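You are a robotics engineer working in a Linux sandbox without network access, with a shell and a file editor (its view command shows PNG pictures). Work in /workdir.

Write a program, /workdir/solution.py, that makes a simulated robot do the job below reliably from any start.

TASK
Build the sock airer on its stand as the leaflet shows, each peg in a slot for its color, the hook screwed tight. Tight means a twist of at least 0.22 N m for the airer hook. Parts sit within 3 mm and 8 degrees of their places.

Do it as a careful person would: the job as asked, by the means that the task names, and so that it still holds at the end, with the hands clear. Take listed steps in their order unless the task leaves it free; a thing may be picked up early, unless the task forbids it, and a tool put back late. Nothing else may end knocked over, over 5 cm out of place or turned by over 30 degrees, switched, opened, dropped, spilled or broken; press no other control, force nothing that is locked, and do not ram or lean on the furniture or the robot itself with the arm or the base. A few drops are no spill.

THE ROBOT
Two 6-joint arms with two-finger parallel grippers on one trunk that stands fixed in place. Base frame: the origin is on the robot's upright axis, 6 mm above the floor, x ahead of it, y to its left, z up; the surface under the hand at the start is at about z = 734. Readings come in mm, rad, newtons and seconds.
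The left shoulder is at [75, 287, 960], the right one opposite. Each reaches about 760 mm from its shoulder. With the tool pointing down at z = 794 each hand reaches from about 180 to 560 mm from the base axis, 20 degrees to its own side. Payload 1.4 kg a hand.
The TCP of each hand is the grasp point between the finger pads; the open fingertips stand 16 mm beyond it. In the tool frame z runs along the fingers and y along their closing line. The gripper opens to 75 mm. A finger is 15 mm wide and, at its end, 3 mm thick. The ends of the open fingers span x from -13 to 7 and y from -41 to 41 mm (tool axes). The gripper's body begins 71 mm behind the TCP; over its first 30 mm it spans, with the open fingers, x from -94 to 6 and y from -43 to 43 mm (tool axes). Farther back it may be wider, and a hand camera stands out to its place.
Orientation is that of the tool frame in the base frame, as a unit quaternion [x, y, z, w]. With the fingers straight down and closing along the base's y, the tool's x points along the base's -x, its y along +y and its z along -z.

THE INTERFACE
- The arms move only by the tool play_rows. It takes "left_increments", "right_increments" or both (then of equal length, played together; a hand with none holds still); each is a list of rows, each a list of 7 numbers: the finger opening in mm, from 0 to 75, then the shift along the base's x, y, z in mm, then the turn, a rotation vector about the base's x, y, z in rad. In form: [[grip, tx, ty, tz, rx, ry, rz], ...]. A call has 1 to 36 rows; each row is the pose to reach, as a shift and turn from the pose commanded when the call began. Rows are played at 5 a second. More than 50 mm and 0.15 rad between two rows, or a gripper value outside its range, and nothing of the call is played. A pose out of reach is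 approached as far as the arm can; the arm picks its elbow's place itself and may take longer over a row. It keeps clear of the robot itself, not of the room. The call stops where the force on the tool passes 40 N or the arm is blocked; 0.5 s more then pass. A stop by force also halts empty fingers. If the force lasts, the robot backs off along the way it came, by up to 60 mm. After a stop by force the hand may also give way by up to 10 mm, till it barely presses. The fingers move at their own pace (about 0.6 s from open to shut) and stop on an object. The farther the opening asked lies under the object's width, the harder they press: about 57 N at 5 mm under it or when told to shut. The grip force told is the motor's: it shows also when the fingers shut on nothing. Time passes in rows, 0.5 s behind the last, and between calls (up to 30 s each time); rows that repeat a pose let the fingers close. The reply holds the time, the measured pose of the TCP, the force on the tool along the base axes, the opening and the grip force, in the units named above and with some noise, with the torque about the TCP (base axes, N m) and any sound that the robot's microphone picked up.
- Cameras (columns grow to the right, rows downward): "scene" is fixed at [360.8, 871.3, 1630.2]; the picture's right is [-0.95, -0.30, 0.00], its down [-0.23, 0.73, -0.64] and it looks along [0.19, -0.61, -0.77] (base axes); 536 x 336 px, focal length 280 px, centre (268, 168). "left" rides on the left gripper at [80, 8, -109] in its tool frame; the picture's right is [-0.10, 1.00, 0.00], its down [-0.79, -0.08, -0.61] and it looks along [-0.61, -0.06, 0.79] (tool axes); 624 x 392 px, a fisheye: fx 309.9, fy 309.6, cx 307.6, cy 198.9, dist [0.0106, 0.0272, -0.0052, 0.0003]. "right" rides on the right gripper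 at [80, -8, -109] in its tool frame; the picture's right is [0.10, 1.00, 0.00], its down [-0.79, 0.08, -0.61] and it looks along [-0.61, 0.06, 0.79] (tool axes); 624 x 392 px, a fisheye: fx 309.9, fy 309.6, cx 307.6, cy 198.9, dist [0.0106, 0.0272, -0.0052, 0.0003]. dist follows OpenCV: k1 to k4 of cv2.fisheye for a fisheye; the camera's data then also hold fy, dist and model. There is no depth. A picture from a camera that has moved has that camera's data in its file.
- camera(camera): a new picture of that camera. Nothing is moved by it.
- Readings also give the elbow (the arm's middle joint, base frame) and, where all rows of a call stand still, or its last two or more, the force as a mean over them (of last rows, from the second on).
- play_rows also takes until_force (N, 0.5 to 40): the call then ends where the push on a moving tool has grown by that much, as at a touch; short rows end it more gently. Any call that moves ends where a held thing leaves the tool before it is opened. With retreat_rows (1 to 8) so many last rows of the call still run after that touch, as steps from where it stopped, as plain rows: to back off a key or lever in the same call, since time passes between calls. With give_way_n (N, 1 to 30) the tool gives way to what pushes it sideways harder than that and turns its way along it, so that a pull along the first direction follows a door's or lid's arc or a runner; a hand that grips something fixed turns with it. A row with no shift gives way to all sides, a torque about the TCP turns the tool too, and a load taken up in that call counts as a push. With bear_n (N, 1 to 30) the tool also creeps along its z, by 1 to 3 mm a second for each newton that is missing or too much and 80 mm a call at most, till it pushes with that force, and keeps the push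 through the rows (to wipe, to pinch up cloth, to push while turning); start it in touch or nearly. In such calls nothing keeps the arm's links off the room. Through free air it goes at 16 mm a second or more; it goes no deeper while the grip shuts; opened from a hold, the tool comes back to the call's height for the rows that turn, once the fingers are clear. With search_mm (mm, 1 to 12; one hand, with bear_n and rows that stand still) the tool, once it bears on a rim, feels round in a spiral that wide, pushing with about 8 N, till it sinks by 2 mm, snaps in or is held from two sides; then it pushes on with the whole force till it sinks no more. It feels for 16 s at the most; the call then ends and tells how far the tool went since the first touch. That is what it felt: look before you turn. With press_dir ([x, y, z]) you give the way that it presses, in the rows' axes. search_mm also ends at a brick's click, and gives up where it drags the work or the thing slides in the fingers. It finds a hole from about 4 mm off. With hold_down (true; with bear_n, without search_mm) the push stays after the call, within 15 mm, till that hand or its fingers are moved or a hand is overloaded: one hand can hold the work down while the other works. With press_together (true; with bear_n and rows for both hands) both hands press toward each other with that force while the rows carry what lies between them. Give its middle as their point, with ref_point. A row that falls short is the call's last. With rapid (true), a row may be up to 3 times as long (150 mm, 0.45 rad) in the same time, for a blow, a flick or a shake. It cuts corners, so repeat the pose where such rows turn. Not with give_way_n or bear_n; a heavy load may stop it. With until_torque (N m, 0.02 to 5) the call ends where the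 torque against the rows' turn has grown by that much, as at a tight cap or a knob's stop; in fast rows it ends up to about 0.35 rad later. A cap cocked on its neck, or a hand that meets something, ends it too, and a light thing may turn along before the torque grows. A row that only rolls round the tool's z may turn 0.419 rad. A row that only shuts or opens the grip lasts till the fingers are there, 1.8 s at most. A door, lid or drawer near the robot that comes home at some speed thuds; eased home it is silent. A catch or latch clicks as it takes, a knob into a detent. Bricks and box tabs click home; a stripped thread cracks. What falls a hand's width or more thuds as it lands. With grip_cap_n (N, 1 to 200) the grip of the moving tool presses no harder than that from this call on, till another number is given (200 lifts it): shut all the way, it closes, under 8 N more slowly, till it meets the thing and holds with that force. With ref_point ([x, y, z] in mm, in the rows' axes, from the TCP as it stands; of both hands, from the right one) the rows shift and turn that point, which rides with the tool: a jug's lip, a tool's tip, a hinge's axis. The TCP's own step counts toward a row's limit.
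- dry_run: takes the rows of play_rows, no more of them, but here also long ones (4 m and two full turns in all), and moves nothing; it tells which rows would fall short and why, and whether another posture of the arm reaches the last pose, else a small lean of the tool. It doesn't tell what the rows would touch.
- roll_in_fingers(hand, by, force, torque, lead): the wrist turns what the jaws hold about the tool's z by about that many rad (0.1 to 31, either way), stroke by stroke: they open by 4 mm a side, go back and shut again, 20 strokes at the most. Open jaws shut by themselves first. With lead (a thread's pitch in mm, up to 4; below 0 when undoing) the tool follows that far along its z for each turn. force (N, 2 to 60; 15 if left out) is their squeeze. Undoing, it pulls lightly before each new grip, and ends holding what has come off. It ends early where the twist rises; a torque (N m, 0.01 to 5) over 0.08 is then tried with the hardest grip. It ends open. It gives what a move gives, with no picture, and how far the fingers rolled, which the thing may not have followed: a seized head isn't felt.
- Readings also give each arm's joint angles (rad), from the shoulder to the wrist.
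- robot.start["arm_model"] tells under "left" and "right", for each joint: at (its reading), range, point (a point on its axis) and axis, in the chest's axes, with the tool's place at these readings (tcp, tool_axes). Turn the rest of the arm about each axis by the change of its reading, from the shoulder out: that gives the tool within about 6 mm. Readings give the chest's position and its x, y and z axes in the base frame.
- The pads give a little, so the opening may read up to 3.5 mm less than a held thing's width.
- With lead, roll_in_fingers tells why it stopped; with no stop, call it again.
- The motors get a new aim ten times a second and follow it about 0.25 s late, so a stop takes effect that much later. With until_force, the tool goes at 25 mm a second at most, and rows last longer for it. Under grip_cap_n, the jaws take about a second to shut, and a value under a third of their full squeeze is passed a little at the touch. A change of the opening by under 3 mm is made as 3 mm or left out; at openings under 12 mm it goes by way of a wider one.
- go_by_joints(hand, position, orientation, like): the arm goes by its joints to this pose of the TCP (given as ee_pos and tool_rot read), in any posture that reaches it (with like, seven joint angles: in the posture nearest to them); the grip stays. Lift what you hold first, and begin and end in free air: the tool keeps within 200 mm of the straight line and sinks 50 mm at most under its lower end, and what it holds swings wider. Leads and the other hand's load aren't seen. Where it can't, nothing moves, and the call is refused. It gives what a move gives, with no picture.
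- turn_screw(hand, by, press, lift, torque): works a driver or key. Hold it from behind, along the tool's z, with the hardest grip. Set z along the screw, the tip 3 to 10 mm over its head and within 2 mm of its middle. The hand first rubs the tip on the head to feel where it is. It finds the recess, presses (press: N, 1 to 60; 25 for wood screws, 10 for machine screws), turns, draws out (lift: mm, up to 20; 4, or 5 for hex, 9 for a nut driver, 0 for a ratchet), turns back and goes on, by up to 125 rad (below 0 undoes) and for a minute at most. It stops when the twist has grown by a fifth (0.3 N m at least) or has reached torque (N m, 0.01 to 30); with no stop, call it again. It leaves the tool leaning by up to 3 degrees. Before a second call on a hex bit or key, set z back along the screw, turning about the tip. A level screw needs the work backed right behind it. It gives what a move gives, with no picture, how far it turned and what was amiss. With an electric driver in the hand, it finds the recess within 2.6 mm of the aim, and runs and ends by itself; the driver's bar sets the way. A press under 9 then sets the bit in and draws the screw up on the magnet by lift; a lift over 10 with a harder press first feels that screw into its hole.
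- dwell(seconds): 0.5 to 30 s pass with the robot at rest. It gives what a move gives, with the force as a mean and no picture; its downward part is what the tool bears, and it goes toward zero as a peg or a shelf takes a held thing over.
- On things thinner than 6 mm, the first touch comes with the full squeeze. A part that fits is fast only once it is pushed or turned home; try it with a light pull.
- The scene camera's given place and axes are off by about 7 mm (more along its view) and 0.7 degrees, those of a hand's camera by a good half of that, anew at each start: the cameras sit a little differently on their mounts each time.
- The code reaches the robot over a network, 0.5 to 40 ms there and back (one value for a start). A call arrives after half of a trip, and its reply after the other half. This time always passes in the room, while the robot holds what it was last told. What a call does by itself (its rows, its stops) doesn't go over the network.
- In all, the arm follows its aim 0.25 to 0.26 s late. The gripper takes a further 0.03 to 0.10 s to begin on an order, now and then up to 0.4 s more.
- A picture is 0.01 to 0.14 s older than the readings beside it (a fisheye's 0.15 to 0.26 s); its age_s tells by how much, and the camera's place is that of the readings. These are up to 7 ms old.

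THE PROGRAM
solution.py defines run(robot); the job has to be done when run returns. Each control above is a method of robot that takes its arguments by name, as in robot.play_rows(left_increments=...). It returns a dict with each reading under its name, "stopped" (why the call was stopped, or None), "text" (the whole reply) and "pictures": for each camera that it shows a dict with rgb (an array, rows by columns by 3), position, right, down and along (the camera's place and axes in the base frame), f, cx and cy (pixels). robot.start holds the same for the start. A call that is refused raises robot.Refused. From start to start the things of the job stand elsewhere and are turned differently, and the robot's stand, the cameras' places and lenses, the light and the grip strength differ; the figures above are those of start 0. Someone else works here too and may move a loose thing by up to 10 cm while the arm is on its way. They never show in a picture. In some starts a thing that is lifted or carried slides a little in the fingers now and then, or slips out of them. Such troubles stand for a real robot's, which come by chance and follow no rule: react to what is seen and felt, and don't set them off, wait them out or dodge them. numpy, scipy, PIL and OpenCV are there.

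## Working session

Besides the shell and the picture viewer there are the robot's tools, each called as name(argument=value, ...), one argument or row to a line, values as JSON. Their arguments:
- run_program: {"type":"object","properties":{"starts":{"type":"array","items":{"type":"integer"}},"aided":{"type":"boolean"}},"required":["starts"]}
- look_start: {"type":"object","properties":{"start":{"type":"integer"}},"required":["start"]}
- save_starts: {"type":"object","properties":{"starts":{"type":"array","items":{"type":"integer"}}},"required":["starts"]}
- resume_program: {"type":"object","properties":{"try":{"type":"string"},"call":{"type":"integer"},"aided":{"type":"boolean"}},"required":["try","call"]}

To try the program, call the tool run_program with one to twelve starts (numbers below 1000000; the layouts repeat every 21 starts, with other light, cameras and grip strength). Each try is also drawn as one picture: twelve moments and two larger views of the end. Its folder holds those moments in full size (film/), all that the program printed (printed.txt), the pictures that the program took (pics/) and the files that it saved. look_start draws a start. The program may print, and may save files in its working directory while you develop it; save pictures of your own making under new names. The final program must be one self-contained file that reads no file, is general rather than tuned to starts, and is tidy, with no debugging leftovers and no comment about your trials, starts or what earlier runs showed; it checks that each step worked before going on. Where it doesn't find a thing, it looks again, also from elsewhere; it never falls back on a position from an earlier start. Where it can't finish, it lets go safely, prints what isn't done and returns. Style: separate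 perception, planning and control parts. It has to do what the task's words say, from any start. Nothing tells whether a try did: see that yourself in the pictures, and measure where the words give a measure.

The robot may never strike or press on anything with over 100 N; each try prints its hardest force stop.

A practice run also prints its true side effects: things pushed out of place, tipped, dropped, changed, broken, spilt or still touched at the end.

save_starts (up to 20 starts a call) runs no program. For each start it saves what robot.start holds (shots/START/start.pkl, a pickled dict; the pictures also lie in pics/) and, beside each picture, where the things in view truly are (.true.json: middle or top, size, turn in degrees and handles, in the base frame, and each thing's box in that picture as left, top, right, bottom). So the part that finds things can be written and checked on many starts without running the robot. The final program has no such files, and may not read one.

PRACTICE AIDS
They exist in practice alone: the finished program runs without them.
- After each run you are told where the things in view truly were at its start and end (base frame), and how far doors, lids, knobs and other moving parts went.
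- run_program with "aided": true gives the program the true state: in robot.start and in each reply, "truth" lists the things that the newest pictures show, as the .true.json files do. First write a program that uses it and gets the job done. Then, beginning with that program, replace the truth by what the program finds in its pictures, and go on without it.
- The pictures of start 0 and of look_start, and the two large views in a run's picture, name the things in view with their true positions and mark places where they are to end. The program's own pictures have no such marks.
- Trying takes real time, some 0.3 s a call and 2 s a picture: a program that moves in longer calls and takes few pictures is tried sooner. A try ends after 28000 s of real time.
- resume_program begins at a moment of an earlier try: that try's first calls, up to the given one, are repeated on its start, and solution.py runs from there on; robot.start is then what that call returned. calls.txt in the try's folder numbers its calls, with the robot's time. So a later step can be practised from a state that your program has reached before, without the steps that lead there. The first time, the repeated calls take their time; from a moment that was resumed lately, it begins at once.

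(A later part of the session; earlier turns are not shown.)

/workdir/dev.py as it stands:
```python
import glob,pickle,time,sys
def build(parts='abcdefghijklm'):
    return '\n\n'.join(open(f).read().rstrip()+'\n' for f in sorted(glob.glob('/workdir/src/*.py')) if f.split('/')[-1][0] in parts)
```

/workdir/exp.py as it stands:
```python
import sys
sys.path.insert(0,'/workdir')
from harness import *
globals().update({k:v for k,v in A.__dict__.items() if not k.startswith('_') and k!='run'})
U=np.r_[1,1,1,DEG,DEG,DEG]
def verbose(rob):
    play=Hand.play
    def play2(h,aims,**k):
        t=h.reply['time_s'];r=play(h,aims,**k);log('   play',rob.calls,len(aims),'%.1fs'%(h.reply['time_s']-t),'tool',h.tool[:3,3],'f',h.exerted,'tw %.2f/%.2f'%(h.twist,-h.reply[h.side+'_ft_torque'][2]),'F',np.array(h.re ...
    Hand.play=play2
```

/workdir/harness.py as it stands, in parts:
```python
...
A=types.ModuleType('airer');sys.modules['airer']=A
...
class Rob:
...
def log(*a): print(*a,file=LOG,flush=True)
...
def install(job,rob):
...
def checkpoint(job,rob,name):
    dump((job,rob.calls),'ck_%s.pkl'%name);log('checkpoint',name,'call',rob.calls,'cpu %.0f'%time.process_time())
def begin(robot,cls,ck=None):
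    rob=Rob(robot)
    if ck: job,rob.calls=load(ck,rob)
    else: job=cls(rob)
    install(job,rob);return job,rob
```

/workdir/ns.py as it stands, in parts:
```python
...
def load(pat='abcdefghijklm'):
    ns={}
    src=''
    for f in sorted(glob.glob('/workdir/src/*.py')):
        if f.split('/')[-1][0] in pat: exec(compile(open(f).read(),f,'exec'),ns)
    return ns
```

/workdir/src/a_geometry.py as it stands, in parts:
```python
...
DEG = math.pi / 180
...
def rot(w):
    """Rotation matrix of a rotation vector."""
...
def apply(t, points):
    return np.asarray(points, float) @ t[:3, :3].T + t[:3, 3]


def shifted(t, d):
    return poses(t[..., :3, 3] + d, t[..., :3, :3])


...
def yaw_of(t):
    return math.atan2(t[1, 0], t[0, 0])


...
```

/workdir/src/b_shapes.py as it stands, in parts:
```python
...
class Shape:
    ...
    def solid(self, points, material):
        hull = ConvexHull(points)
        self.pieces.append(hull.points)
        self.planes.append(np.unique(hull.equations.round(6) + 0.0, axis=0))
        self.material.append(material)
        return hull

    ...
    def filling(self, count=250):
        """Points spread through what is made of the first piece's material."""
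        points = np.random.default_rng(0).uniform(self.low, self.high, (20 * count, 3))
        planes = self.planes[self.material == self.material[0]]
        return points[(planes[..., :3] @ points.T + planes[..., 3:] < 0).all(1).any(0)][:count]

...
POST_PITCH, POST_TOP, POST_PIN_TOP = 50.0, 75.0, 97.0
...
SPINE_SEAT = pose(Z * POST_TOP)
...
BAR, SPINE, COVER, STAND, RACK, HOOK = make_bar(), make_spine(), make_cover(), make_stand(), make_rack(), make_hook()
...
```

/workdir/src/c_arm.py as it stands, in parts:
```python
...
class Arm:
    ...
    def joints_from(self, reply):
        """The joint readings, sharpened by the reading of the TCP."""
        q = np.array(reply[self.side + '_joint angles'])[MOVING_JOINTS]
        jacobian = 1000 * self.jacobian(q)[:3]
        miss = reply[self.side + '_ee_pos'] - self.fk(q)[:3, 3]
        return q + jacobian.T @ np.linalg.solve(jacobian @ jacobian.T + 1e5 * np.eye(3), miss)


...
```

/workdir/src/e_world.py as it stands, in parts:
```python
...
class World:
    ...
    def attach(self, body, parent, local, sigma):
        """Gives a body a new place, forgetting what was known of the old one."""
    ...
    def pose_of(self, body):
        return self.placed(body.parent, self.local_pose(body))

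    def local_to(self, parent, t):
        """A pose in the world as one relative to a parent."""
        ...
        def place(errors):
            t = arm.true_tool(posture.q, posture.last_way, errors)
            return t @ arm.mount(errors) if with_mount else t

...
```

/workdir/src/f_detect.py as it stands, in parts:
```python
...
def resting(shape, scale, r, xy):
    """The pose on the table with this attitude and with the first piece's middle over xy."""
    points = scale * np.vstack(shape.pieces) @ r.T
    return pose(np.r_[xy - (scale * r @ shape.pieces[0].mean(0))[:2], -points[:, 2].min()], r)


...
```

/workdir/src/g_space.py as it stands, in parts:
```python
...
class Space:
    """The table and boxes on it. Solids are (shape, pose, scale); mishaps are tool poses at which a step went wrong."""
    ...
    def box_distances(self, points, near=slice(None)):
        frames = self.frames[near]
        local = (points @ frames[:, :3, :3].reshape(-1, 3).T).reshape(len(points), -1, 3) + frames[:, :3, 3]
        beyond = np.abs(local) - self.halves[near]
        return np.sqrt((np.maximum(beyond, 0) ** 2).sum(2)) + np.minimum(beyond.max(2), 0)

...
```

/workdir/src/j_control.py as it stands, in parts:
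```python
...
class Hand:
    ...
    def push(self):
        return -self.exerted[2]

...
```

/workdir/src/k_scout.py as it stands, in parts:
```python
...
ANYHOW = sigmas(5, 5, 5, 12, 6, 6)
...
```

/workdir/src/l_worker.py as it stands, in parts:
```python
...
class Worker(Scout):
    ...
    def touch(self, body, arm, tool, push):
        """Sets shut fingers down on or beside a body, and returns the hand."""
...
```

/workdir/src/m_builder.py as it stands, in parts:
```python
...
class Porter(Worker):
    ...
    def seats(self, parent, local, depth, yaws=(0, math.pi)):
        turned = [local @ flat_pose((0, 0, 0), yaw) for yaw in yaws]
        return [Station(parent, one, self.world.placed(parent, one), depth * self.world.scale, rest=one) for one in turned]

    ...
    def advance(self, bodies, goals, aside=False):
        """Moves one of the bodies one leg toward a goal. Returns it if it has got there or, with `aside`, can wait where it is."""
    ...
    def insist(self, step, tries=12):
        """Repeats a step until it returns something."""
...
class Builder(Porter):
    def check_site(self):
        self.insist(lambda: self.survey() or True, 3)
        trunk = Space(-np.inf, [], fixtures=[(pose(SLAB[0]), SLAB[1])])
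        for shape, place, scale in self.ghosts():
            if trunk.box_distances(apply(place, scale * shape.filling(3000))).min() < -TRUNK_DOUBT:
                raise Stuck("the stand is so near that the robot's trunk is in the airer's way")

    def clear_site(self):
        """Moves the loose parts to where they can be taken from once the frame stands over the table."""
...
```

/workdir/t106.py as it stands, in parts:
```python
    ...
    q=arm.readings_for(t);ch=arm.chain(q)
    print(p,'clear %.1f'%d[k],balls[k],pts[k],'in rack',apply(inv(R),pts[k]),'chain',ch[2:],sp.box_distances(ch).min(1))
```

```bash
cd /workdir && cat src/h_grasps.py
```

```text
# =============================================================================
# Planning 2: ways to hold a part, and which of them take it from where it is to where it belongs.
# =============================================================================

JAW_PLAY, HOOK_PLAY, HOVER = 12.0, 30.0, 22.0
TIP_REACH, TIP_HALF_WIDTH, MOST_TILT = 15.5, 6.0, 64
HANDY_REACH, FINGER_REACH, PUSH_LENGTHS, OVERSHOOT = 440.0, 740.0, (35, 70, 120), 12.0
END_HOLES = {BAR: np.array([OUTER_SLOT, 0, BAR_HEIGHT]), SPINE: np.array([END_SLOT, 0, SPINE_HEIGHT]),
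             COVER: np.array([NOTCH_PITCH, 0, COVER_HEIGHT])}
REGRASP_COST, OVERHANG_COST, MISHAP_COST, TILTED_TURN_COST, MOST_LEGS = 3.0, 5.0, 0.7, 7.0, 4


@dataclass
class Grasps:
    """Tool poses in the part's frame, what speaks against each, and the part's width between the pads."""
    tools: np.ndarray
    costs: np.ndarray
    widths: np.ndarray
    upright_only: np.ndarray

    @staticmethod
    def of(found, upright_only=()):
        every = [*upright_only, *found]
        return Grasps(*(np.array([one[k] for one in every]) for k in range(3)), np.arange(len(every)) < len(upright_only))


def pinches(point, closing, width, rooms, cost=0.0, step=4):
    """Pinches about a point, tilted about the closing line. For each (up, room), the tips stay within that room under the point."""
    up = unit(rooms[0][0] - closing * (closing @ rooms[0][0]))
    for y, tilt in itertools.product((closing, -closing), np.arange(-MOST_TILT, MOST_TILT + 1, step) * DEG):
        r = np.c_[np.cross(y, -up), y, -up] @ rot(Y * tilt)
        backs = [TIP_REACH + (TIP_HALF_WIDTH * abs(way @ r[:, 0]) - room) / -(way @ r[:, 2]) for way, room in rooms if way @ r[:, 2] < -0.4]
        yield pose(point - max([3.0, *backs]) * r[:, 2], r), cost + 0.8 * (tilt + 10 * DEG) ** 2, width


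def pinches_of(shape, scale, up):
    """How a part can be pinched while this direction of its frame points up."""
    found = []
    if shape is HOOK:
        point, width, on_face = scale * Z * KNOB_HEIGHT / 2, 1.93 * scale * KNOB_RADIUS, (Z, scale * KNOB_HEIGHT / 2 - 3)
        if up[2] > UPRIGHT:
            for closing in ring(1, 0)[2:5]:
                found += pinches(point, closing, width, [on_face])
        else:
            for lean in (0, -15 * DEG, 15 * DEG):
                room = scale * KNOB_RADIUS - 5 - 20 * abs(lean)
                found += pinches(point, rot(Z * lean) @ unit(np.cross(up, Z)), width, [(up, room), on_face], 3 * abs(lean))
            found += pinches(scale * Z * KNOB_TOP / 2 + 9 * unit(up * (1, 1, 0)), Z, scale * KNOB_TOP, [(up, 4.5)], 0.8)
    elif shape in PEGS.values():
        size = scale * np.array(CAP)
        for k, closing in enumerate((X, Y)):
            if abs(up[k]) < 0.75:
                rooms = [(up, size[1 - k] / 2 - 2)] * int(up[2] < UPRIGHT) + [(Z, size[2] / 2 - 3.5)]
                found += pinches(Z * size[2] / 2, closing, size[k], rooms, cost=1 - k)
    elif abs(up[1]) < up[2]:
        size = scale * (shape.bounds[0, 1] - shape.bounds[0, 0])
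        for x in np.linspace(9 - size[0] / 2, size[0] / 2 - 9, 2 * round(size[0] / 30) + 1):
            found += pinches(np.array([x, 0, size[2] / 2]), Y, size[1], [(up, size[2] / 2 - 2)], (x / 110) ** 2, 8)
    alone = Space(-np.inf, [(shape, np.eye(4), scale)], fixtures=())
    return [one for one in found if alone.clearance(one[0], gripper_balls(one[2] + JAW_PLAY)) > 1.5]


@dataclass(eq=False)
class Station:
    """Where a part is taken or let go."""
    parent: object  # None is the table; an arm already holds the part
    local: np.ndarray
    place: np.ndarray
    depth: float = 0.0  # over which pins or a slot guide the part
    cost: float = 0.0
    play: float = JAW_PLAY
    body: Body = None
    turn: float = 0.0  # that the part has to be given there, clockwise
    rest: np.ndarray = None  # where it comes to rest on its parent
    push: object = None  # the first of the pushes that get it there
    righted: np.ndarray = None  # where it stands after being let go leaning

    @property
    def lift(self):
        return self.depth + HOVER

    def tools(self, grasps, which, step):
        """The tool's poses for some of the grasps, over the part's turn."""
        turned = [nudged(self.place, np.r_[0, 0, 0, -Z * turn]) for turn in np.linspace(0, self.turn, 1 + math.ceil(self.turn / step))]
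        tools = np.array(turned)[:, None] @ grasps.tools[which]
        return tools if self.righted is None else np.where(grasps.upright_only[which, None, None], self.righted @ grasps.tools[which], tools)


@dataclass
class Leg:
    arm: Arm
    grasp: np.ndarray
    width: float
    source: Station
    goal: Station


def strain(arm, tools, reserve=1.0):
    """What speaks against these tool poses; infinite out of reach. The reserve is for a part that shifts in the fingers."""
    q = arm.readings_for(tools, 1)
    slack, lean = arm.slack(q), np.abs(q[..., 4] - math.pi / 2)
    wrist, room = np.linalg.norm((arm.chain(q)[..., 3, :] - arm.foot)[..., :2], axis=-1), np.zeros(slack.shape)
    room[slack > 0] = arm.self_room(q[slack > 0])
    cost = 2 * np.maximum(0, 0.9 - q[..., 2]) + 3 * np.maximum(0, 0.25 - slack) + 0.3 * lean ** 2 + 3 * np.maximum(0, lean - 1)
    within = (slack > 0.02 + 0.04 * reserve) & (q[..., 2] > ELBOW_BENT + 0.12 * reserve) & (wrist > 170) & (room > 17 + 8 * reserve)
    return np.where(within, cost + 0.04 * np.maximum(0, 60 - room), np.inf)


def room_for(space, arm, gap, tool, lift):
    """The gripper's clearance at a pose and straight above it. The fingertips may come a little closer."""
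    balls = gripper_balls(gap, arm.sign)
    tips = balls[:, 2] > 8
    room = space.clearance(tool, balls[tips]) + 1
    for height in np.linspace(0, lift, 2 + int(lift / 25)):
        if room > 0:
            room = min(room, space.clearance(shifted(tool, Z * height), balls[~tips]))
    return room


def cheapest_chain(table, first, between, last, direct):
    """The cost and the (station, way, station) legs of the best chain in a table of costs by station and way of holding."""
    rows, arrived, trail, best = first, np.zeros(len(first)), [], (np.inf, [])
    for _ in range(MOST_LEGS):
        options = arrived[:, None] + table[rows]
        holding, origin = options.min(0), rows[options.argmin(0)]
        ends = holding + table[last]
        if ends.min() < best[0] and (trail or direct):
            goal, way = np.unravel_index(ends.argmin(), ends.shape)
            legs = [(origin[way], way, last[goal])]
            for earlier_origin, ways in trail[::-1]:
                way = ways[legs[0][0] - between[0]]
                legs.insert(0, (earlier_origin[way], way, legs[0][0]))
            best = ends.min(), legs
        if not len(between) or best[0] < holding.min() + REGRASP_COST:
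            break
        options = holding + table[between]
        trail.append((origin, options.argmin(1)))
        rows, arrived = between, options.min(1) + REGRASP_COST
    return best


def cost_table(arms, grasps, space, stations, reserve):
    """What speaks against each way of holding at each station, as far as that can be told without looking for collisions."""
    balls = gripper_balls(grasps.widths.min() + JAW_PLAY)[-40:]
    heights = np.array([apply(tool, balls[:, :3]) for tool in grasps.tools])
    table = np.full((len(stations), len(arms), len(grasps.tools)), np.inf)
    for rows, station in zip(table, stations):
        up = station.place[2]
        fit = ((heights @ up[:3] + up[3] - balls[:, 3]).min(1) > space.floor) & ~(grasps.upright_only & (up[2] < UPRIGHT))
        if station.turn:
            fit &= -grasps.tools[:, 2, 2] > math.cos(MOST_TILT * DEG)
        tools = station.tools(grasps, fit, 1.1)
        costs = grasps.costs[fit] / 2 + station.cost + MISHAP_COST * space.risk(tools[0]) ** 2
        costs += TILTED_TURN_COST * (1 + tools[0, :, 2, 2]) * (station.turn > 0)
        tools = np.r_[tools, shifted(tools[:1], Z * station.lift)]
        rows[:, fit] = [strain(arm, tools, reserve).max(0) + costs for arm in arms]
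    return table.reshape(len(stations), -1)


def plan_route(arms, grasps, space, sources, goals, stops=(), later_space=None, reserve=1.0):
    """The cost and the legs of the best way from a source to a goal, by way of stops where needed.

    A source on an arm is held with the last of the grasps.
    With a later space, the part has to go to a stop first, and all but its first pick-up has to fit into that space.
    """
    if not goals or not sources or not len(grasps.tools):
        return np.inf, []
    stations, count, checked = [*sources, *goals, *stops], len(grasps.tools), set()
    first, last, between = np.split(np.arange(len(stations)), [len(sources), len(sources) + len(goals)])
    reserve *= not isinstance(sources[0].parent, Arm)
    table = cost_table(arms, grasps, space, stations, reserve)
    if not reserve:
        way = (arms.index(sources[0].parent) + 1) * count - 1
        table[0], table[0, way] = np.inf, 0
        checked.add((0, way))
    while True:
        cost, legs = cheapest_chain(table, first, between, last, direct=not later_space)
        unchecked = {(k, way) for a, way, b in legs for k in (a, b)} - checked
        if not unchecked:
            return cost, [Leg(arms[way // count], grasps.tools[way % count], grasps.widths[way % count], stations[a], stations[b])
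                          for a, way, b in legs]
        checked |= unchecked
        for k, way in unchecked:
            station, (arm, grasp) = stations[k], divmod(way, count)
            room = functools.partial(room_for, space if k in first else later_space or space, arms[arm])
            tools, gap = station.tools(grasps, [grasp], 0.3)[:, 0], grasps.widths[grasp] + station.play
            least = min(room(gap, tool, station.lift) for tool in tools)
            if k in last and least > 0:
                least = min(least, room(grasps.widths[grasp] + 4, tools[0], station.lift))
            cost = 0.12 * max(0, 10 - least) + OVERHANG_COST * (room(gap, tools[0], 130) < min(2, least - 2))
            table[k, way] += cost if least > 2.9 * reserve - 1 else np.inf


def plan_strokes(arms, space, centre, scale):
    """For the knob of a hook at this place: the arm, the grasp and the run of yaws that turn it farthest at one go."""
    yaws, best = np.arange(0, 360, 6) * DEG, (-np.inf, None)
    for arm, (grasp, cost, width) in itertools.product(arms, pinches_of(HOOK, scale, Z)):
        if grasp[1, 1] < 0.99:
            continue
        tools = poses(centre, turns(2, yaws)) @ grasp
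        free = strain(arm, tools) < 1.45
        free[free] = [room_for(space, arm, width + HOOK_PLAY, tool, 0) > 2 for tool in tools[free]]
        runs = [np.argmin(np.r_[np.roll(free, -k), False]) for k in range(len(yaws))]
        k = np.argmax(runs)
        span = (runs[k] - 1) * yaws[1]
        if span > 0.6 and min(span, math.pi) - cost > best[0]:
            spare = max(0, span - math.pi - 0.2) / 2
            best = min(span, math.pi) - cost, (arm, grasp, width, yaws[k] + spare, yaws[k] + span - spare)
    return best[1]


def plan_touch(arms, space, points, way, beside=None):
    """The arm and the pose in which shut fingers best touch one of the points from above and can follow a way from there.

    What is in the space `beside` has to be missed only at the start.
    """
    pitch, lean, roll = grid(np.arange(-32, 65, 6) * DEG, np.arange(-30, 31, 15) * DEG, np.arange(-90, 91, 45) * DEG)
    options = []
    for arm, (rank, point) in itertools.product(arms, enumerate(points)):
        r = turns(2, math.atan2(*(point - arm.foot)[1::-1])) @ turns(1, -pitch) @ turns(0, lean) @ turns(2, roll) @ DOWN
        tools = poses(point + np.outer(np.abs(r[:, 2]) @ (TIP_HALF_WIDTH, 2, 0), Z) - (TIP_REACH - 0.5) * r[..., 2], r)
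        costs = strain(arm, shifted(tools, np.array([0 * Z, Z * HOVER, way, way + Z * HOVER])[:, None]), 0.5).max(0)
        costs += 0.15 * rank + 1 + r[:, 2, 2] + 0.2 * np.abs(roll) + 0.3 * space.risk(tools)
        options += [(cost, arm, tool) for cost, tool in zip(costs, tools) if np.isfinite(cost)]
    for _, arm, tool in sorted(options, key=lambda option: option[0]):
        balls = gripper_balls(0, arm.sign)
        path = shifted(tool, np.r_[np.linspace(way, 0 * Z, 2 + int(norm(way) / 20)), [Z * HOVER, way + Z * HOVER]])
        if all(space.clearance(one, balls[balls[:, 2] < 3]) > 3.5 for one in path) and not (beside and beside.clearance(tool, balls) < -2.5):
            return arm, tool
    return None


def free_places(top, room, balls, attitudes, arms, count):
    """Poses for a part on the table, picked from all over the cells that have room and are in easy reach; with each, the room it leaves."""
    rng = np.random.default_rng(0)
    handy = [np.abs(np.linalg.norm(top.xy - arm.foot[:2], axis=-1) - HANDY_REACH) < 190 for arm in arms]
    cells = np.argwhere((room > 30) & np.any(handy, 0))
    if not len(cells):
        return []
    centres = top.xy[tuple(cells[rng.integers(len(cells), size=60 * count)].T)]
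    places = (poses(np.c_[centres, np.zeros(len(centres))], turns(2, rng.uniform(0, 2 * math.pi, len(centres))))
              @ np.array(attitudes)[rng.integers(len(attitudes), size=len(centres))])
    points = np.einsum('nij,kj->nki', places[:, :2, :3], balls[:, :3]) + places[:, None, :2, 3]
    left = room[top.cells(points @ (1, 1j))].min(1)
    return [(places[k], left[k]) for k in np.flatnonzero(left >= 18)[:count]]


@dataclass
class Push:
    """A fingertip's way over the table from where it meets a part, and the part's pose after it."""
    contact: np.ndarray
    way: np.ndarray
    place: np.ndarray
    is_tow: bool = False
    touch: tuple = None  # the arm and the tool's first pose


def pushes(filling, place, floor, room_at, step=5):
    """The pushes that there is room for, with places in the table's plane as complex numbers. Pushed off its middle, a part turns."""
    points = apply(place, filling) @ (1, 1j, 0)
    middle = points.mean()
    points = points - middle
    gyration, needed, rows = np.abs(points).mean() ** 2, np.minimum(room_at(middle + points[::5]) - 3, 12), []
    for normal in np.exp(0.5j * np.angle((points ** 2).mean())) * 1j ** np.arange(4):
        depth, half = (points / -normal).real.max(), (points / normal).imag.max()
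        for offset, slant in grid(half * np.linspace(-0.85, 0.85, 7) if half > 25 else [0], (0, -0.4, 0.4) if depth < 20 else [0]).T:
            rows.append((normal, normal * np.exp(1j * slant), middle + 1j * normal * offset, depth / math.cos(slant), half))
    normal, way, start, depth, half = np.array(rows).T
    centre, turn, free = middle, 0.0, True
    for length in range(step, max(PUSH_LENGTHS) + 1, step):
        facing = normal * np.exp(1j * turn)
        lever, move = ((start + length * way - centre) / facing).imag, step * way / facing
        ahead = move.real * gyration / (gyration + lever ** 2)
        centre, turn = centre + facing * (ahead + 1j * np.clip(move.imag, -ahead / 2, ahead / 2)), turn - ahead * lever / gyration
        free &= (np.abs(lever) < half.real) & (room_at(centre[:, None] + np.outer(np.exp(1j * turn), points[::5])) > needed).all(1)
        for k in np.flatnonzero(free) if length in PUSH_LENGTHS else ():
            contact, shift, before, after = (np.array([z.real, z.imag, 0])
                                             for z in (start[k] - depth[k] * way[k], length * way[k], middle, centre[k]))
            yield Push(contact + Z * floor, shift, flat_pose(after, turn[k]) @ shifted(place, -before))


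def tows(filling, place, hold, tail, room_at, step=5):
    """The ways in which a fingertip can draw a part along by one point, with another trailing behind."""
    points, (start, behind) = apply(place, filling[::5]) @ (1, 1j, 0), np.array([hold, tail - hold]) @ (1, 1j, 0)
    needed, ways, turn, free = np.minimum(room_at(points) - 3, 14), ring(1, 0), 1.0, True
    for length in range(step, max(PUSH_LENGTHS) + 1, step):
        turn = np.exp(1j * np.angle(turn - step * ways @ (1, 1j, 0) / behind))
        free &= (room_at(start + length * ways[:, None] @ (1, 1j, 0) + np.outer(turn, points - start)) > needed).all(1)
        for k in np.flatnonzero(free) if length in PUSH_LENGTHS else ():
            yield Push(hold, length * ways[k], flat_pose(hold + length * ways[k], np.angle(turn[k])) @ shifted(place, -hold), is_tow=True)


def topples(shape, place, scale, floor):
    """The ways in which a fingertip can roll a strip that lies on its side onto its underside."""
    across = unit(np.cross(place[:3, 0], Z))
    across *= -np.sign(across @ place[:3, 2])
    after = flat_pose((place[:3, 3] + across * STRIP_WIDTH / 2) * (1, 1, 0) + Z * floor, yaw_of(place))
    for x in (-30, 30, -70, 70, 12 - shape.high[0], shape.high[0] - 12):
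        top = scale * np.array([x, np.sign(place[2, 1]) * STRIP_WIDTH / 2, END_HOLES[shape][2] / 2])
        yield Push(apply(place, top), PUSH_LENGTHS[0] * across, after, is_tow=True)


def slides(shape, place, scale, filling, floor, room_at):
    """All that a fingertip can do with a part on the table. It finds a hold in a strip's end holes and in the lying hook's loop."""
    if shape in END_HOLES and place[2, 2] < abs(place[2, 1]):
        yield from topples(shape, place, scale, floor)
        return
    if shape in END_HOLES:
        for hole in scale * END_HOLES[shape] * np.array([(1, 1, 1), (-1, 1, 1)]):
            yield from tows(filling, place, apply(place, hole), apply(place, -0.45 * hole), room_at)
    elif shape is HOOK and place[2, 2] < UPRIGHT:
        loop, knob = (apply(place, Z * scale * height) * (1, 1, 0) + Z * floor for height in (LOOP_HEIGHT, KNOB_TOP / 2))
        yield from tows(filling, place, loop, knob, room_at)
    yield from pushes(filling, place, floor, room_at)


def push_routes(arms, space, solid, room_at, moves, most=130):
    """(cost, pose, first push) for places that a part can be pushed to in so many moves, the most promising first."""
    def distance(point):
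        return min(norm((point - arm.foot)[:2]) for arm in arms)

    def drawback(route):
        points = apply(route[1], filling[::10])
        return route[0] + abs(distance(points.mean(0)) - HANDY_REACH) / 20 - np.minimum(room_at(points @ (1, 1j, 0)), 80).mean() / 10

    def touch_for(push):
        way = push.way + OVERSHOOT * unit(push.way)
        if push.is_tow:
            return plan_touch(arms, space, [push.contact], way)
        starts = [push.contact + Z * up - back * unit(push.way) for up in heights for back in (9, 17, 28)]
        return plan_touch(arms, space, starts, way, Space(-np.inf, [solid], fixtures=()))

    def doubt(push):
        """Fingers that go tip first tend to dig into the table."""
        return space.risk(push.touch[1]) + 4 * max(0, push.touch[1][:3, 2] @ unit(push.way) - 0.2)

    shape, place, scale = solid
    filling, routes, frontier, seen = scale * shape.filling(), [], [(0.0, place, None)], set()
    heights = scale * np.array((0,) if shape is not HOOK else (8, 14, 19) if place[2, 2] < UPRIGHT else (5,))
    for _ in range(moves):
        fresh = []
        for cost, start, first in frontier:
            for push in slides(shape, start, scale, filling, space.floor, room_at):
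                cell = tuple((difference(push.place, place) / (25, 25, 1, 1, 1, 0.3)).round())
                if cell in seen or distance(push.contact) > FINGER_REACH:
                    continue
                push.touch = first.touch if first else touch_for(push)
                if push.touch:
                    seen.add(cell)
                    effort = 0.4 + 0.6 * (not push.is_tow) + norm(push.way) / 150 + (0 if first else doubt(push))
                    fresh.append((cost + effort, push.place, first or push))
        frontier = sorted(fresh, key=drawback)[:most]
        routes += frontier
    return sorted(routes, key=drawback)
```

```bash
cd /workdir && ls -la | head -60; ls | wc -l; ls -la src src_063 2>&1 | head -40; du -sh runs; find runs -type f | wc -l; find runs -type f | sed 's/.*\.//' | sort | uniq -c
```

```text
total 1232
drwxr-xr-x  25 agent agent   4096 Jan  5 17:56 .
drwxr-xr-x  22 root  root    4096 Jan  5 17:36 ..
drwxr-xr-x   2 agent agent   4096 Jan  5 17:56 __pycache__
-rw-r--r--   1 agent agent  36968 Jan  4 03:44 ba.pkl
-rw-r--r--   1 agent agent   5167 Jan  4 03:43 ba.py
-rw-r--r--   1 agent agent   2561 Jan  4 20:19 dbg.py
-rw-r--r--   1 agent agent    195 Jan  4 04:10 dev.py
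-rw-r--r--   1 agent agent   1648 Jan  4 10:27 drops.py
-rwxr-xr-x   1 agent agent    227 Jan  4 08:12 dry.sh
-rwxr-xr-x   1 agent agent    200 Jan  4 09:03 dry2.sh
-rwxr-xr-x   1 agent agent    226 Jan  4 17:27 dry3.sh
-rw-r--r--   1 agent agent   4833 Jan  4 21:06 e.py
-rw-r--r--   1 agent agent    512 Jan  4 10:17 ed.py
-rw-r--r--   1 agent agent    549 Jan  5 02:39 exp.py
-rw-r--r--   1 agent agent   1877 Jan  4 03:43 geo.py
-rw-r--r--   1 agent agent   4651 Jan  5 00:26 harness.py
-rw-r--r--   1 agent agent    538 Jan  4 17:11 jm.py
-rw-r--r--   1 agent agent   3048 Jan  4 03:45 kinfit.py
-rw-r--r--   1 agent agent   2427 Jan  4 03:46 kinfit2.py
-rw-r--r--   1 agent agent    619 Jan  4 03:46 kinfit3.py
-rwxr-xr-x   1 agent agent    186 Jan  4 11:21 l2.sh
-rw-r--r--   1 agent agent   2302 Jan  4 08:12 lay.py
-rwxr-xr-x   1 agent agent    262 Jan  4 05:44 lg.sh
-rw-r--r--   1 agent agent   3980 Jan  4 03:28 lib0.py
-rw-r--r--   1 agent agent    933 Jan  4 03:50 meas.py
-rw-r--r--   1 agent agent    904 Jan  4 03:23 mont.py
-rw-r--r--   1 agent agent    212 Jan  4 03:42 ns.py
-rw-r--r--   1 agent agent   1445 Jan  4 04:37 off.py
drwxr-xr-x   2 agent agent   4096 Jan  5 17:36 pics
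-rw-r--r--   1 agent agent   7859 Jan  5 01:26 prides.pkl
-rw-r--r--   1 agent agent 149595 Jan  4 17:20 prides2.pkl
drwxr-xr-x 200 agent agent  12288 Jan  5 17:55 runs
-rw-r--r--   1 agent agent   1147 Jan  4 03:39 sfm.py
drwxr-xr-x  43 agent agent   4096 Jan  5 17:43 shots
-rw-r--r--   1 agent agent    871 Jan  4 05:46 sol_dev1.py
-rw-r--r--   1 agent agent    380 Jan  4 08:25 sol_full.py
-rw-r--r--   1 agent agent   2727 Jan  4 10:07 sol_peg1.py
-rw-r--r--   1 agent agent 166315 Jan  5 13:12 solution.py
drwxr-xr-x   2 agent agent   4096 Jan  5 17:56 src
drwxr-xr-x   2 agent agent   4096 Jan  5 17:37 src_034
drwxr-xr-x   2 agent agent   4096 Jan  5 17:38 src_037
drwxr-xr-x   2 agent agent   4096 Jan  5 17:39 src_040
drwxr-xr-x   2 agent agent   4096 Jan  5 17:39 src_042
drwxr-xr-x   2 agent agent   4096 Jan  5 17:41 src_043
drwxr-xr-x   2 agent agent   4096 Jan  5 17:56 src_044
drwxr-xr-x   2 agent agent   4096 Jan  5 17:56 src_045
drwxr-xr-x   2 agent agent   4096 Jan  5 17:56 src_046
drwxr-xr-x   2 agent agent   4096 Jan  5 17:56 src_049
drwxr-xr-x   2 agent agent   4096 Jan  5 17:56 src_050
drwxr-xr-x   2 agent agent   4096 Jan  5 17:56 src_054
drwxr-xr-x   2 agent agent   4096 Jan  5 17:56 src_056
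drwxr-xr-x   2 agent agent   4096 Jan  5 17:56 src_057
drwxr-xr-x   2 agent agent   4096 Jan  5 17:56 src_060
drwxr-xr-x   2 agent agent   4096 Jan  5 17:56 src_063
drwxr-xr-x   2 agent agent   4096 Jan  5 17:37 src_v1
drwxr-xr-x   3 agent agent   4096 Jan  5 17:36 start0
-rw-r--r--   1 agent agent   1349 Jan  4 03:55 t1.py
-rw-r--r--   1 agent agent   1455 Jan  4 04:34 t10.py
-rw-r--r--   1 agent agent    675 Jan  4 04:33 t11.py
124
src:
total 196
drwxr-xr-x  2 agent agent  4096 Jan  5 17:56 .
drwxr-xr-x 25 agent agent  4096 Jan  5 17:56 ..
-rw-r--r--  1 agent agent  2517 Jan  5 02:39 a_geometry.py
-rw-r--r--  1 agent agent  8883 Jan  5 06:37 b_shapes.py
-rw-r--r--  1 agent agent 12062 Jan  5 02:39 c_arm.py
-rw-r--r--  1 agent agent  9530 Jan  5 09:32 d_pictures.py
-rw-r--r--  1 agent agent 14597 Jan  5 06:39 e_world.py
-rw-r--r--  1 agent agent 19910 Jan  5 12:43 f_detect.py
-rw-r--r--  1 agent agent  6853 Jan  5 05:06 g_space.py
-rw-r--r--  1 agent agent 19949 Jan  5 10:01 h_grasps.py
-rw-r--r--  1 agent agent 12313 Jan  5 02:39 j_control.py
-rw-r--r--  1 agent agent 22201 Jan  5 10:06 k_scout.py
-rw-r--r--  1 agent agent 18529 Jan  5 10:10 l_worker.py
-rw-r--r--  1 agent agent 21192 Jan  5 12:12 m_builder.py

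src_063:
total 8
drwxr-xr-x  2 agent agent 4096 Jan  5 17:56 .
drwxr-xr-x 25 agent agent 4096 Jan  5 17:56 ..
7.9G	runs
10911
   5284 jpg
   5280 pkl
     73 png
     76 py
    198 txt
```

```bash
cd /workdir && cp solution.py sol_v064.py && cp src/*.py src_063/ && cat > mk.py <<'E'
"""builds the self-contained solution.py"""
import dev,re,ast
s=dev.build()
s=''.join(l for l in s.splitlines(True) if not re.match(r'\s*note\(',l))
assert 'note(' not in s;ast.parse(s)
open('solution.py','w').write(s);print(len(s.splitlines()),'lines')
E
python3 mk.py && cmp solution.py sol_v064.py && echo "build matches"
cat > at.py <<'E'
"""development only: a Builder as it was at a look"""
from exp import *
def at(run,n):
    J,_=load('runs/%s/ck_end.pkl'%run);W,arm,post,pic=load('runs/%s/dbg/%04d.pkl'%(run,n))
    names=lambda n:[b for b in W.bodies if b.name==n]
    J.world=W;J.hands={W.arms[h.side]:h for h in J.hands.values()}
    for a,h in J.hands.items(): h.arm=a;h.world=W;h.held=None
    for k,n in (('rack','rack'),('stand','stand'),('spine','spine'),('cover','cover strip'),('hook','hook')):
        if names(n): setattr(J,k,names(n)[0])
    J.bars=names('cross bar');J.pegs=names('peg');J.strips=[J.cover,J.spine,*J.bars];J.mishaps=[]
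    return J
def resume(robot,run,n):
    cwd=os.getcwd();os.chdir('/workdir');J=at(run,n);os.chdir(cwd)
    rob=Rob(robot,n);J.robot=rob;J.parked=set()
    for a,h in J.hands.items():
        h.robot=rob;h.reply=robot.start;h.aim=a.joints_from(robot.start);h.aim_is_sure=False;h.grip=robot.start[h.side+'_finger_gap'];h.grip=float(np.clip(h.grip,0,75))
    install(J,rob);verbose(rob);A.print=lambda *a:(log('PRINT',rob.calls,*a),print(rob.calls,*a))
    return J,rob
E
cat > solution.py <<'E'
import sys
sys.path.insert(0,'/workdir')
from exp import *
import traceback
def run(robot):
    J,rob=begin(robot,Builder);verbose(rob);A.print=lambda *a:(log('PRINT',rob.calls,*a),print(rob.calls,*a))
    try:
        J.check_site();J.clear_site()
        J.insist(lambda: J.advance([J.spine], lambda: J.seats(J.stand, SPINE_SEAT, POST_PIN_TOP - POST_TOP)),5);print('spine on')
    except Stuck as e: print('stuck',e)
    finally: checkpoint(J,rob,'end')
E
grep -n "def shove" -A34 src/l_worker.py; cat jm.py
```

```text
3269 lines
build matches
232:    def shove(self, body, push):
233-        """Pushes a part over the table with the fingertips, and looks where it has got to."""
234-        world, hand = self.world, self.hands[push.touch[0]]
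235-        if self.space().clearance(hand.tool, self.balls(hand)) < 30:
236-            self.park(hand)  # or the fingers might shut on what they have just let go
237-        self.mishaps.append(push.touch[1])
238-        bearing = 3.0 if push.is_tow else 0.0 if body is self.hook else 2.0
239-        self.touch(body, *push.touch, bearing)
240-        end = shifted(hand.tool, (push.contact + push.way - apply(hand.tool, Z * TIP_REACH)) * (1, 1, 0))
241-        hand.move_to(end, bearing, 7.0)
242-        self.ease_free(hand)
243-        hand.move_to(shifted(hand.tool, Z * HOVER - 10 * (end[:3, 2] if push.is_tow else unit(push.way))))
244-        world.attach(body, None, world.local_to(None, push.place), body.sigma)
245-        self.look_again(body)
246-
247-    def press_home(self, peg):
248-        def cap_at(local):
249-            return apply(self.world.placed(peg.parent, local), Z * CAP[2] * self.world.scale)
250-
251-        self.pushes[peg] += 1
252-        cap, slot = cap_at(peg.local), self.slot_of(peg)
253-        plan = plan_touch(list(self.hands), self.space([peg]), [cap], cap_at(slot) - cap)
254-        if not plan:
255-            raise Stuck('no hand can press the peg home')
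256-        self.mishaps.append(plan[1])
257-        hand = self.touch(peg, *plan, 3.0)
258-        hand.bear_down(shifted(plan[1], cap_at(slot) - cap))
259-        hand.rise(HOVER + 8)
260-        self.confirm(hand, peg)
261-
262-    def guide(self, leg):
263-        """Shifts a part within its play, between fingers that just fit round it."""
264-        hand, body, goal = self.hands[leg.arm], leg.source.body, leg.goal
265-
266-        def target():
# jm.py cols width RUN_startK:n ...   -> v/m.png
import sys,cv2,numpy as np
cols=int(sys.argv[1]);w=int(sys.argv[2]);ims=[];run=None
for a in sys.argv[3:]:
    if ':' in a: run,a=a.split(':')
    im=cv2.imread(f'runs/{run}/dbg/{int(a):04d}.jpg');im=cv2.resize(im,(w,w*im.shape[0]//im.shape[1]),interpolation=cv2.INTER_AREA)
    cv2.putText(im,f'{run[4:]}:{a}',(5,18),0,0.6,(0,255,255),2);ims.append(im)
while len(ims)%cols: ims.append(ims[0]*0)
cv2.imwrite('v/m.png',np.vstack([np.hstack(ims[i:i+cols]) for i in range(0,len(ims),cols)]))
```

run_program(
  starts=[1066],
)

```text
start 1066: the program ran to its end; ended at 524 s after 241 calls; force stops 0; side effects: none; picture: runs/065_start1066/film.png
truly, at the start (base frame, mm): airer spine middle [576.0, 228.0, 768.0], turned 175.0 degrees; cross bar middle [632.0, 325.0, 751.0], turned -6.0 degrees; cross bar middle [596.0, 403.0, 751.0], turned -2.0 degrees; cross bar middle [624.0, 557.0, 751.0], turned -17.0 degrees; cover strip middle [643.0, -210.0, 751.0], turned -99.0 degrees; red hanging peg middle [546.0, -296.0, 787.0], turned -95.0 degrees; red hanging peg middle [455.0, -236.0, 787.0], turned -95.0 degrees; yellow hanging peg middle [412.0, -180.0, 787.0], turned -95.0 degrees; yellow hanging peg middle [402.0, -283.0, 787.0], turned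 -95.0 degrees; yellow hanging peg middle [445.0, -339.0, 787.0], turned -95.0 degrees; yellow hanging peg middle [507.0, -188.0, 787.0], turned -95.0 degrees; yellow hanging peg middle [498.0, -292.0, 787.0], turned -95.0 degrees; yellow hanging peg middle [541.0, -348.0, 787.0], turned -95.0 degrees; blue hanging peg middle [407.0, -231.0, 787.0], turned -95.0 degrees; blue hanging peg middle [397.0, -335.0, 787.0], turned -95.0 degrees; blue hanging peg middle [459.0, -184.0, 787.0], turned -95.0 degrees
truly, at the end (base frame, mm): airer spine middle [586.0, 52.0, 840.0], turned 84.0 degrees; cross bar middle [632.0, 325.0, 751.0], turned -6.0 degrees; cross bar middle [596.0, 403.0, 751.0], turned -2.0 degrees; cross bar middle [624.0, 557.0, 751.0], turned -17.0 degrees; cover strip middle [586.0, -358.0, 751.0], turned -115.0 degrees; red hanging peg middle [546.0, -296.0, 787.0], turned -95.0 degrees; red hanging peg middle [455.0, -236.0, 787.0], turned -95.0 degrees; yellow hanging peg middle [412.0, -180.0, 787.0], turned -95.0 degrees; yellow hanging peg middle [402.0, -283.0, 787.0], turned -95.0 degrees; yellow hanging peg middle [445.0, -339.0, 787.0], turned -95.0 degrees; yellow hanging peg middle [507.0, -188.0, 787.0], turned -95.0 degrees; yellow hanging peg middle [498.0, -292.0, 787.0], turned -95.0 degrees; yellow hanging peg middle [541.0, -348.0, 787.0], turned -95.0 degrees; blue hanging peg middle [407.0, -231.0, 787.0], turned -95.0 degrees; blue hanging peg middle [397.0, -335.0, 787.0], turned -95.0 degrees; blue hanging peg middle [459.0, -184.0, 787.0], turned -95.0 degrees
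spine on
```

```bash
cd /workdir && cp sol_v064.py solution.py; R=$(ls -d runs/*_start1066 | tail -1); echo $R; grep -v "   play\|  look \|grip " $R/log.txt | cut -c1-230 | tail -28
```

```text
runs/065_start1066
route cross bar 2.2 [('left', '40', 'w27', array([50.2,  0. , 17.7]), array([595. , 148. , 831.2]), 0.0)]
route cross bar 1.9 [('left', '32', 'w27', array([34.6,  0. , 18.3]), array([595. , 148. , 831.2]), 0.0)]
route cross bar 1.9 [('left', '32', 'w27', array([34.6,  0. , 18.3]), array([595. , 148. , 831.2]), 0.0)]
route cover strip inf []
route cover strip 5.1 [('right', '48', 'w27', array([-113.6,    0. ,   16.8]), array([586.3,  52.6, 842.7]), 0.0)]
push [ 658.8 -114.7  755.5] [ -0. -70.   0.] True right
again [-0.6  2.5  0.1 -0.1 -0.4  1.9]
route cover strip inf []
route cover strip 4.6 [('right', '48', 'w27', array([-85. ,   0. ,  16.8]), array([586.4,  52.6, 842.7]), 0.0)]
push [ 655.  -181.4  755.6] [  -0. -120.    0.] True right
again [26.2  0.5 -0.   0.  -0.  17. ]
route cover strip inf []
route cover strip 4.2 [('right', '48', 'w27', array([-85. ,   0. ,  16.8]), array([586.3,  52.6, 842.7]), 0.0)]
push [ 611.2 -477.1  755.6] [-60.6  35.    0. ] True right
again [-27.7  13.4  -0.   -0.   -0.   17. ]
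route cover strip 3.3 [('right', '48', 'w27', array([-85. ,   0. ,  16.8]), array([586.4,  52.6, 842.7]), 0.0)]
route hook 6.4 [('left', '54', 'w28', array([  2. , -12.6,  17. ]), array([586.4,  52.6, 860. ]), 1.5)]
route cross bar 2.2 [('left', '48', 'w27', array([39.1,  0. , 16.8]), array([595. , 148. , 831.2]), 0.0)]
route cross bar 1.9 [('left', '24', 'w27', array([32.5,  0. , 18.6]), array([595. , 148. , 831.2]), 0.0)]
route cross bar 1.9 [('left', '24', 'w27', array([32.5,  0. , 18.6]), array([595. , 148. , 831.2]), 0.0)]
route cover strip 3.3 [('right', '48', 'w27', array([-85. ,   0. ,  16.8]), array([586.4,  52.6, 842.7]), 0.0)]
route spine 10.4 [('left', '16', 'w27', array([ 3.4,  0. , 18.6]), array([428.3, 405.2, 746. ]), np.float32(0.97890747)), ('right', '48', 'w27', array([-149.5,    0. ,   16.8]), array([586.3,  52.6, 817.8]), 0.0)]
laid off [-1.5 -0.6  0.5 -0.2  0.4  0.1]
seat [-0.1 -0.4  0.1 -0.1 -0.   0. ]
route spine 3.2 [('right', '48', 'w27', array([-149.4,    0. ,   16.8]), array([586.3,  52.6, 817.8]), 0.0)]
left -4.8 off [ 0.4  1.5  2.9  2.4 -0.5  0.1]
seat [-0.2 -0.1  0.3  0.1 -0.  -0.2]
checkpoint end call 241 cpu 124
```

```bash
cd /workdir && cat > t114.py <<'E'
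from exp import *
import time
for side in (1,-1):
    J,_=load('runs/065_start1066/ck_end.pkl');W=J.world;J.mishaps=[]
    r=rot(Z*-109*DEG)@rot(X*side*math.pi/2);mid=W.scale*(SPINE.low+SPINE.high)/2
    t=resting(SPINE,W.scale,r,np.zeros(2));t=shifted(t,(np.array([517,113,0])-apply(t,mid))*(1,1,0))
    W.attach(J.spine,None,t,ANYHOW)
    print('side',side,'pins toward',t[:3,2],'middle',apply(W.pose_of(J.spine),mid),'stand',W.pose_of(J.stand)[:3,3],STAND.low,STAND.high)
    def shove(body,push):
        J.mishaps.append(push.touch[1]);print('   tool z',push.touch[1][:3,2],'y',push.touch[1][:3,1],'after',push.place[:3,3],'%.0f'%np.degrees(yaw_of(push.place)),'clear %.1f'%Space(-np.inf,[W.solid(J.stand)],fixtures=()).box_distances(apply(push.place,W.scale*SPINE.filling(2000))).min())
        W.attach(body,None,W.local_to(None,push.place),body.sigma)
    J.shove=shove
    class Took(BaseException):pass
    def take(*a): raise Took
    J.take=take
    try:
        for k in range(4):
            t0=time.time();J.advance([J.spine], lambda: J.seats(J.stand, SPINE_SEAT, POST_PIN_TOP - POST_TOP));print('%.0fs'%(time.time()-t0))
    except Took: print('took')
    except Exception as e: print(repr(e))
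E
timeout 280 python3 t114.py | cut -c1-260; grep -n "def touch" -A26 src/l_worker.py
```

```text
side 1 pins toward [-0.9  0.3  0. ] middle [517.  113.  759.4] stand [586.2  52.6 745.9] [-85. -40.   0.] [85. 40. 97.]
route spine inf []
route spine 4.4 [('right', '48', 'w27', array([80.3,  0. , 16.8]), array([586.3,  52.6, 817.8]), 0.0)]
push [541.3 135.  772.8] [ 33.1 -11.4  -0. ] True left
   tool z [ 0.3 -0.6 -0.7] y [ 0.5  0.7 -0.4] after [551.5 101.1 746. ] -109 clear -4.7
5s
route spine 11.5 [('right', '16', 'w27', array([155.4,   0. ,  18.6]), array([ 492.2, -511.2,  746. ]), np.float32(1.4746761)), ('right', '48', 'w27', array([80.3,  0. , 16.8]), array([586.3,  52.6, 817.8]), 0.0)]
took
side -1 pins toward [ 0.9 -0.3  0. ] middle [517.  113.  759.4] stand [586.2  52.6 745.9] [-85. -40.   0.] [85. 40. 97.]
route spine inf []
route spine 2.6 [('right', '48', 'w27', array([80.3,  0. , 16.8]), array([586.3,  52.6, 817.8]), 0.0)]
push [511.4 145.3 772.8] [-33.1  11.4   0. ] True left
   tool z [ 0.2 -0.1 -1. ] y [0.3 0.9 0. ] after [482.5 124.9 746. ] -109 clear 51.6
3s
route spine 2.0 [('right', '48', 'w27', array([80.3,  0. , 16.8]), array([586.3,  52.6, 817.8]), 0.0)]
took
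223:    def touch(self, body, arm, tool, push):
224-        """Sets shut fingers down on or beside a body, and returns the hand."""
225-        hand, local = self.hands[arm], inv(self.world.pose_of(body)) @ tool
226-        hand.grip = 0.0
227-        self.go(hand, arm.readings_for(shifted(tool, Z * HOVER)))
228-        self.expect(hand, body, 0.45)
229-        hand.lower(pose((self.world.pose_of(body) @ local)[:3, 3], tool[:3, :3]), Z * TIP_REACH, 0, push)
230-        return hand
231-
232-    def shove(self, body, push):
233-        """Pushes a part over the table with the fingertips, and looks where it has got to."""
234-        world, hand = self.world, self.hands[push.touch[0]]
235-        if self.space().clearance(hand.tool, self.balls(hand)) < 30:
236-            self.park(hand)  # or the fingers might shut on what they have just let go
237-        self.mishaps.append(push.touch[1])
238-        bearing = 3.0 if push.is_tow else 0.0 if body is self.hook else 2.0
239-        self.touch(body, *push.touch, bearing)
240-        end = shifted(hand.tool, (push.contact + push.way - apply(hand.tool, Z * TIP_REACH)) * (1, 1, 0))
241-        hand.move_to(end, bearing, 7.0)
242-        self.ease_free(hand)
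243-        hand.move_to(shifted(hand.tool, Z * HOVER - 10 * (end[:3, 2] if push.is_tow else unit(push.way))))
244-        world.attach(body, None, world.local_to(None, push.place), body.sigma)
245-        self.look_again(body)
246-
247-    def press_home(self, peg):
248-        def cap_at(local):
249-            return apply(self.world.placed(peg.parent, local), Z * CAP[2] * self.world.scale)
```

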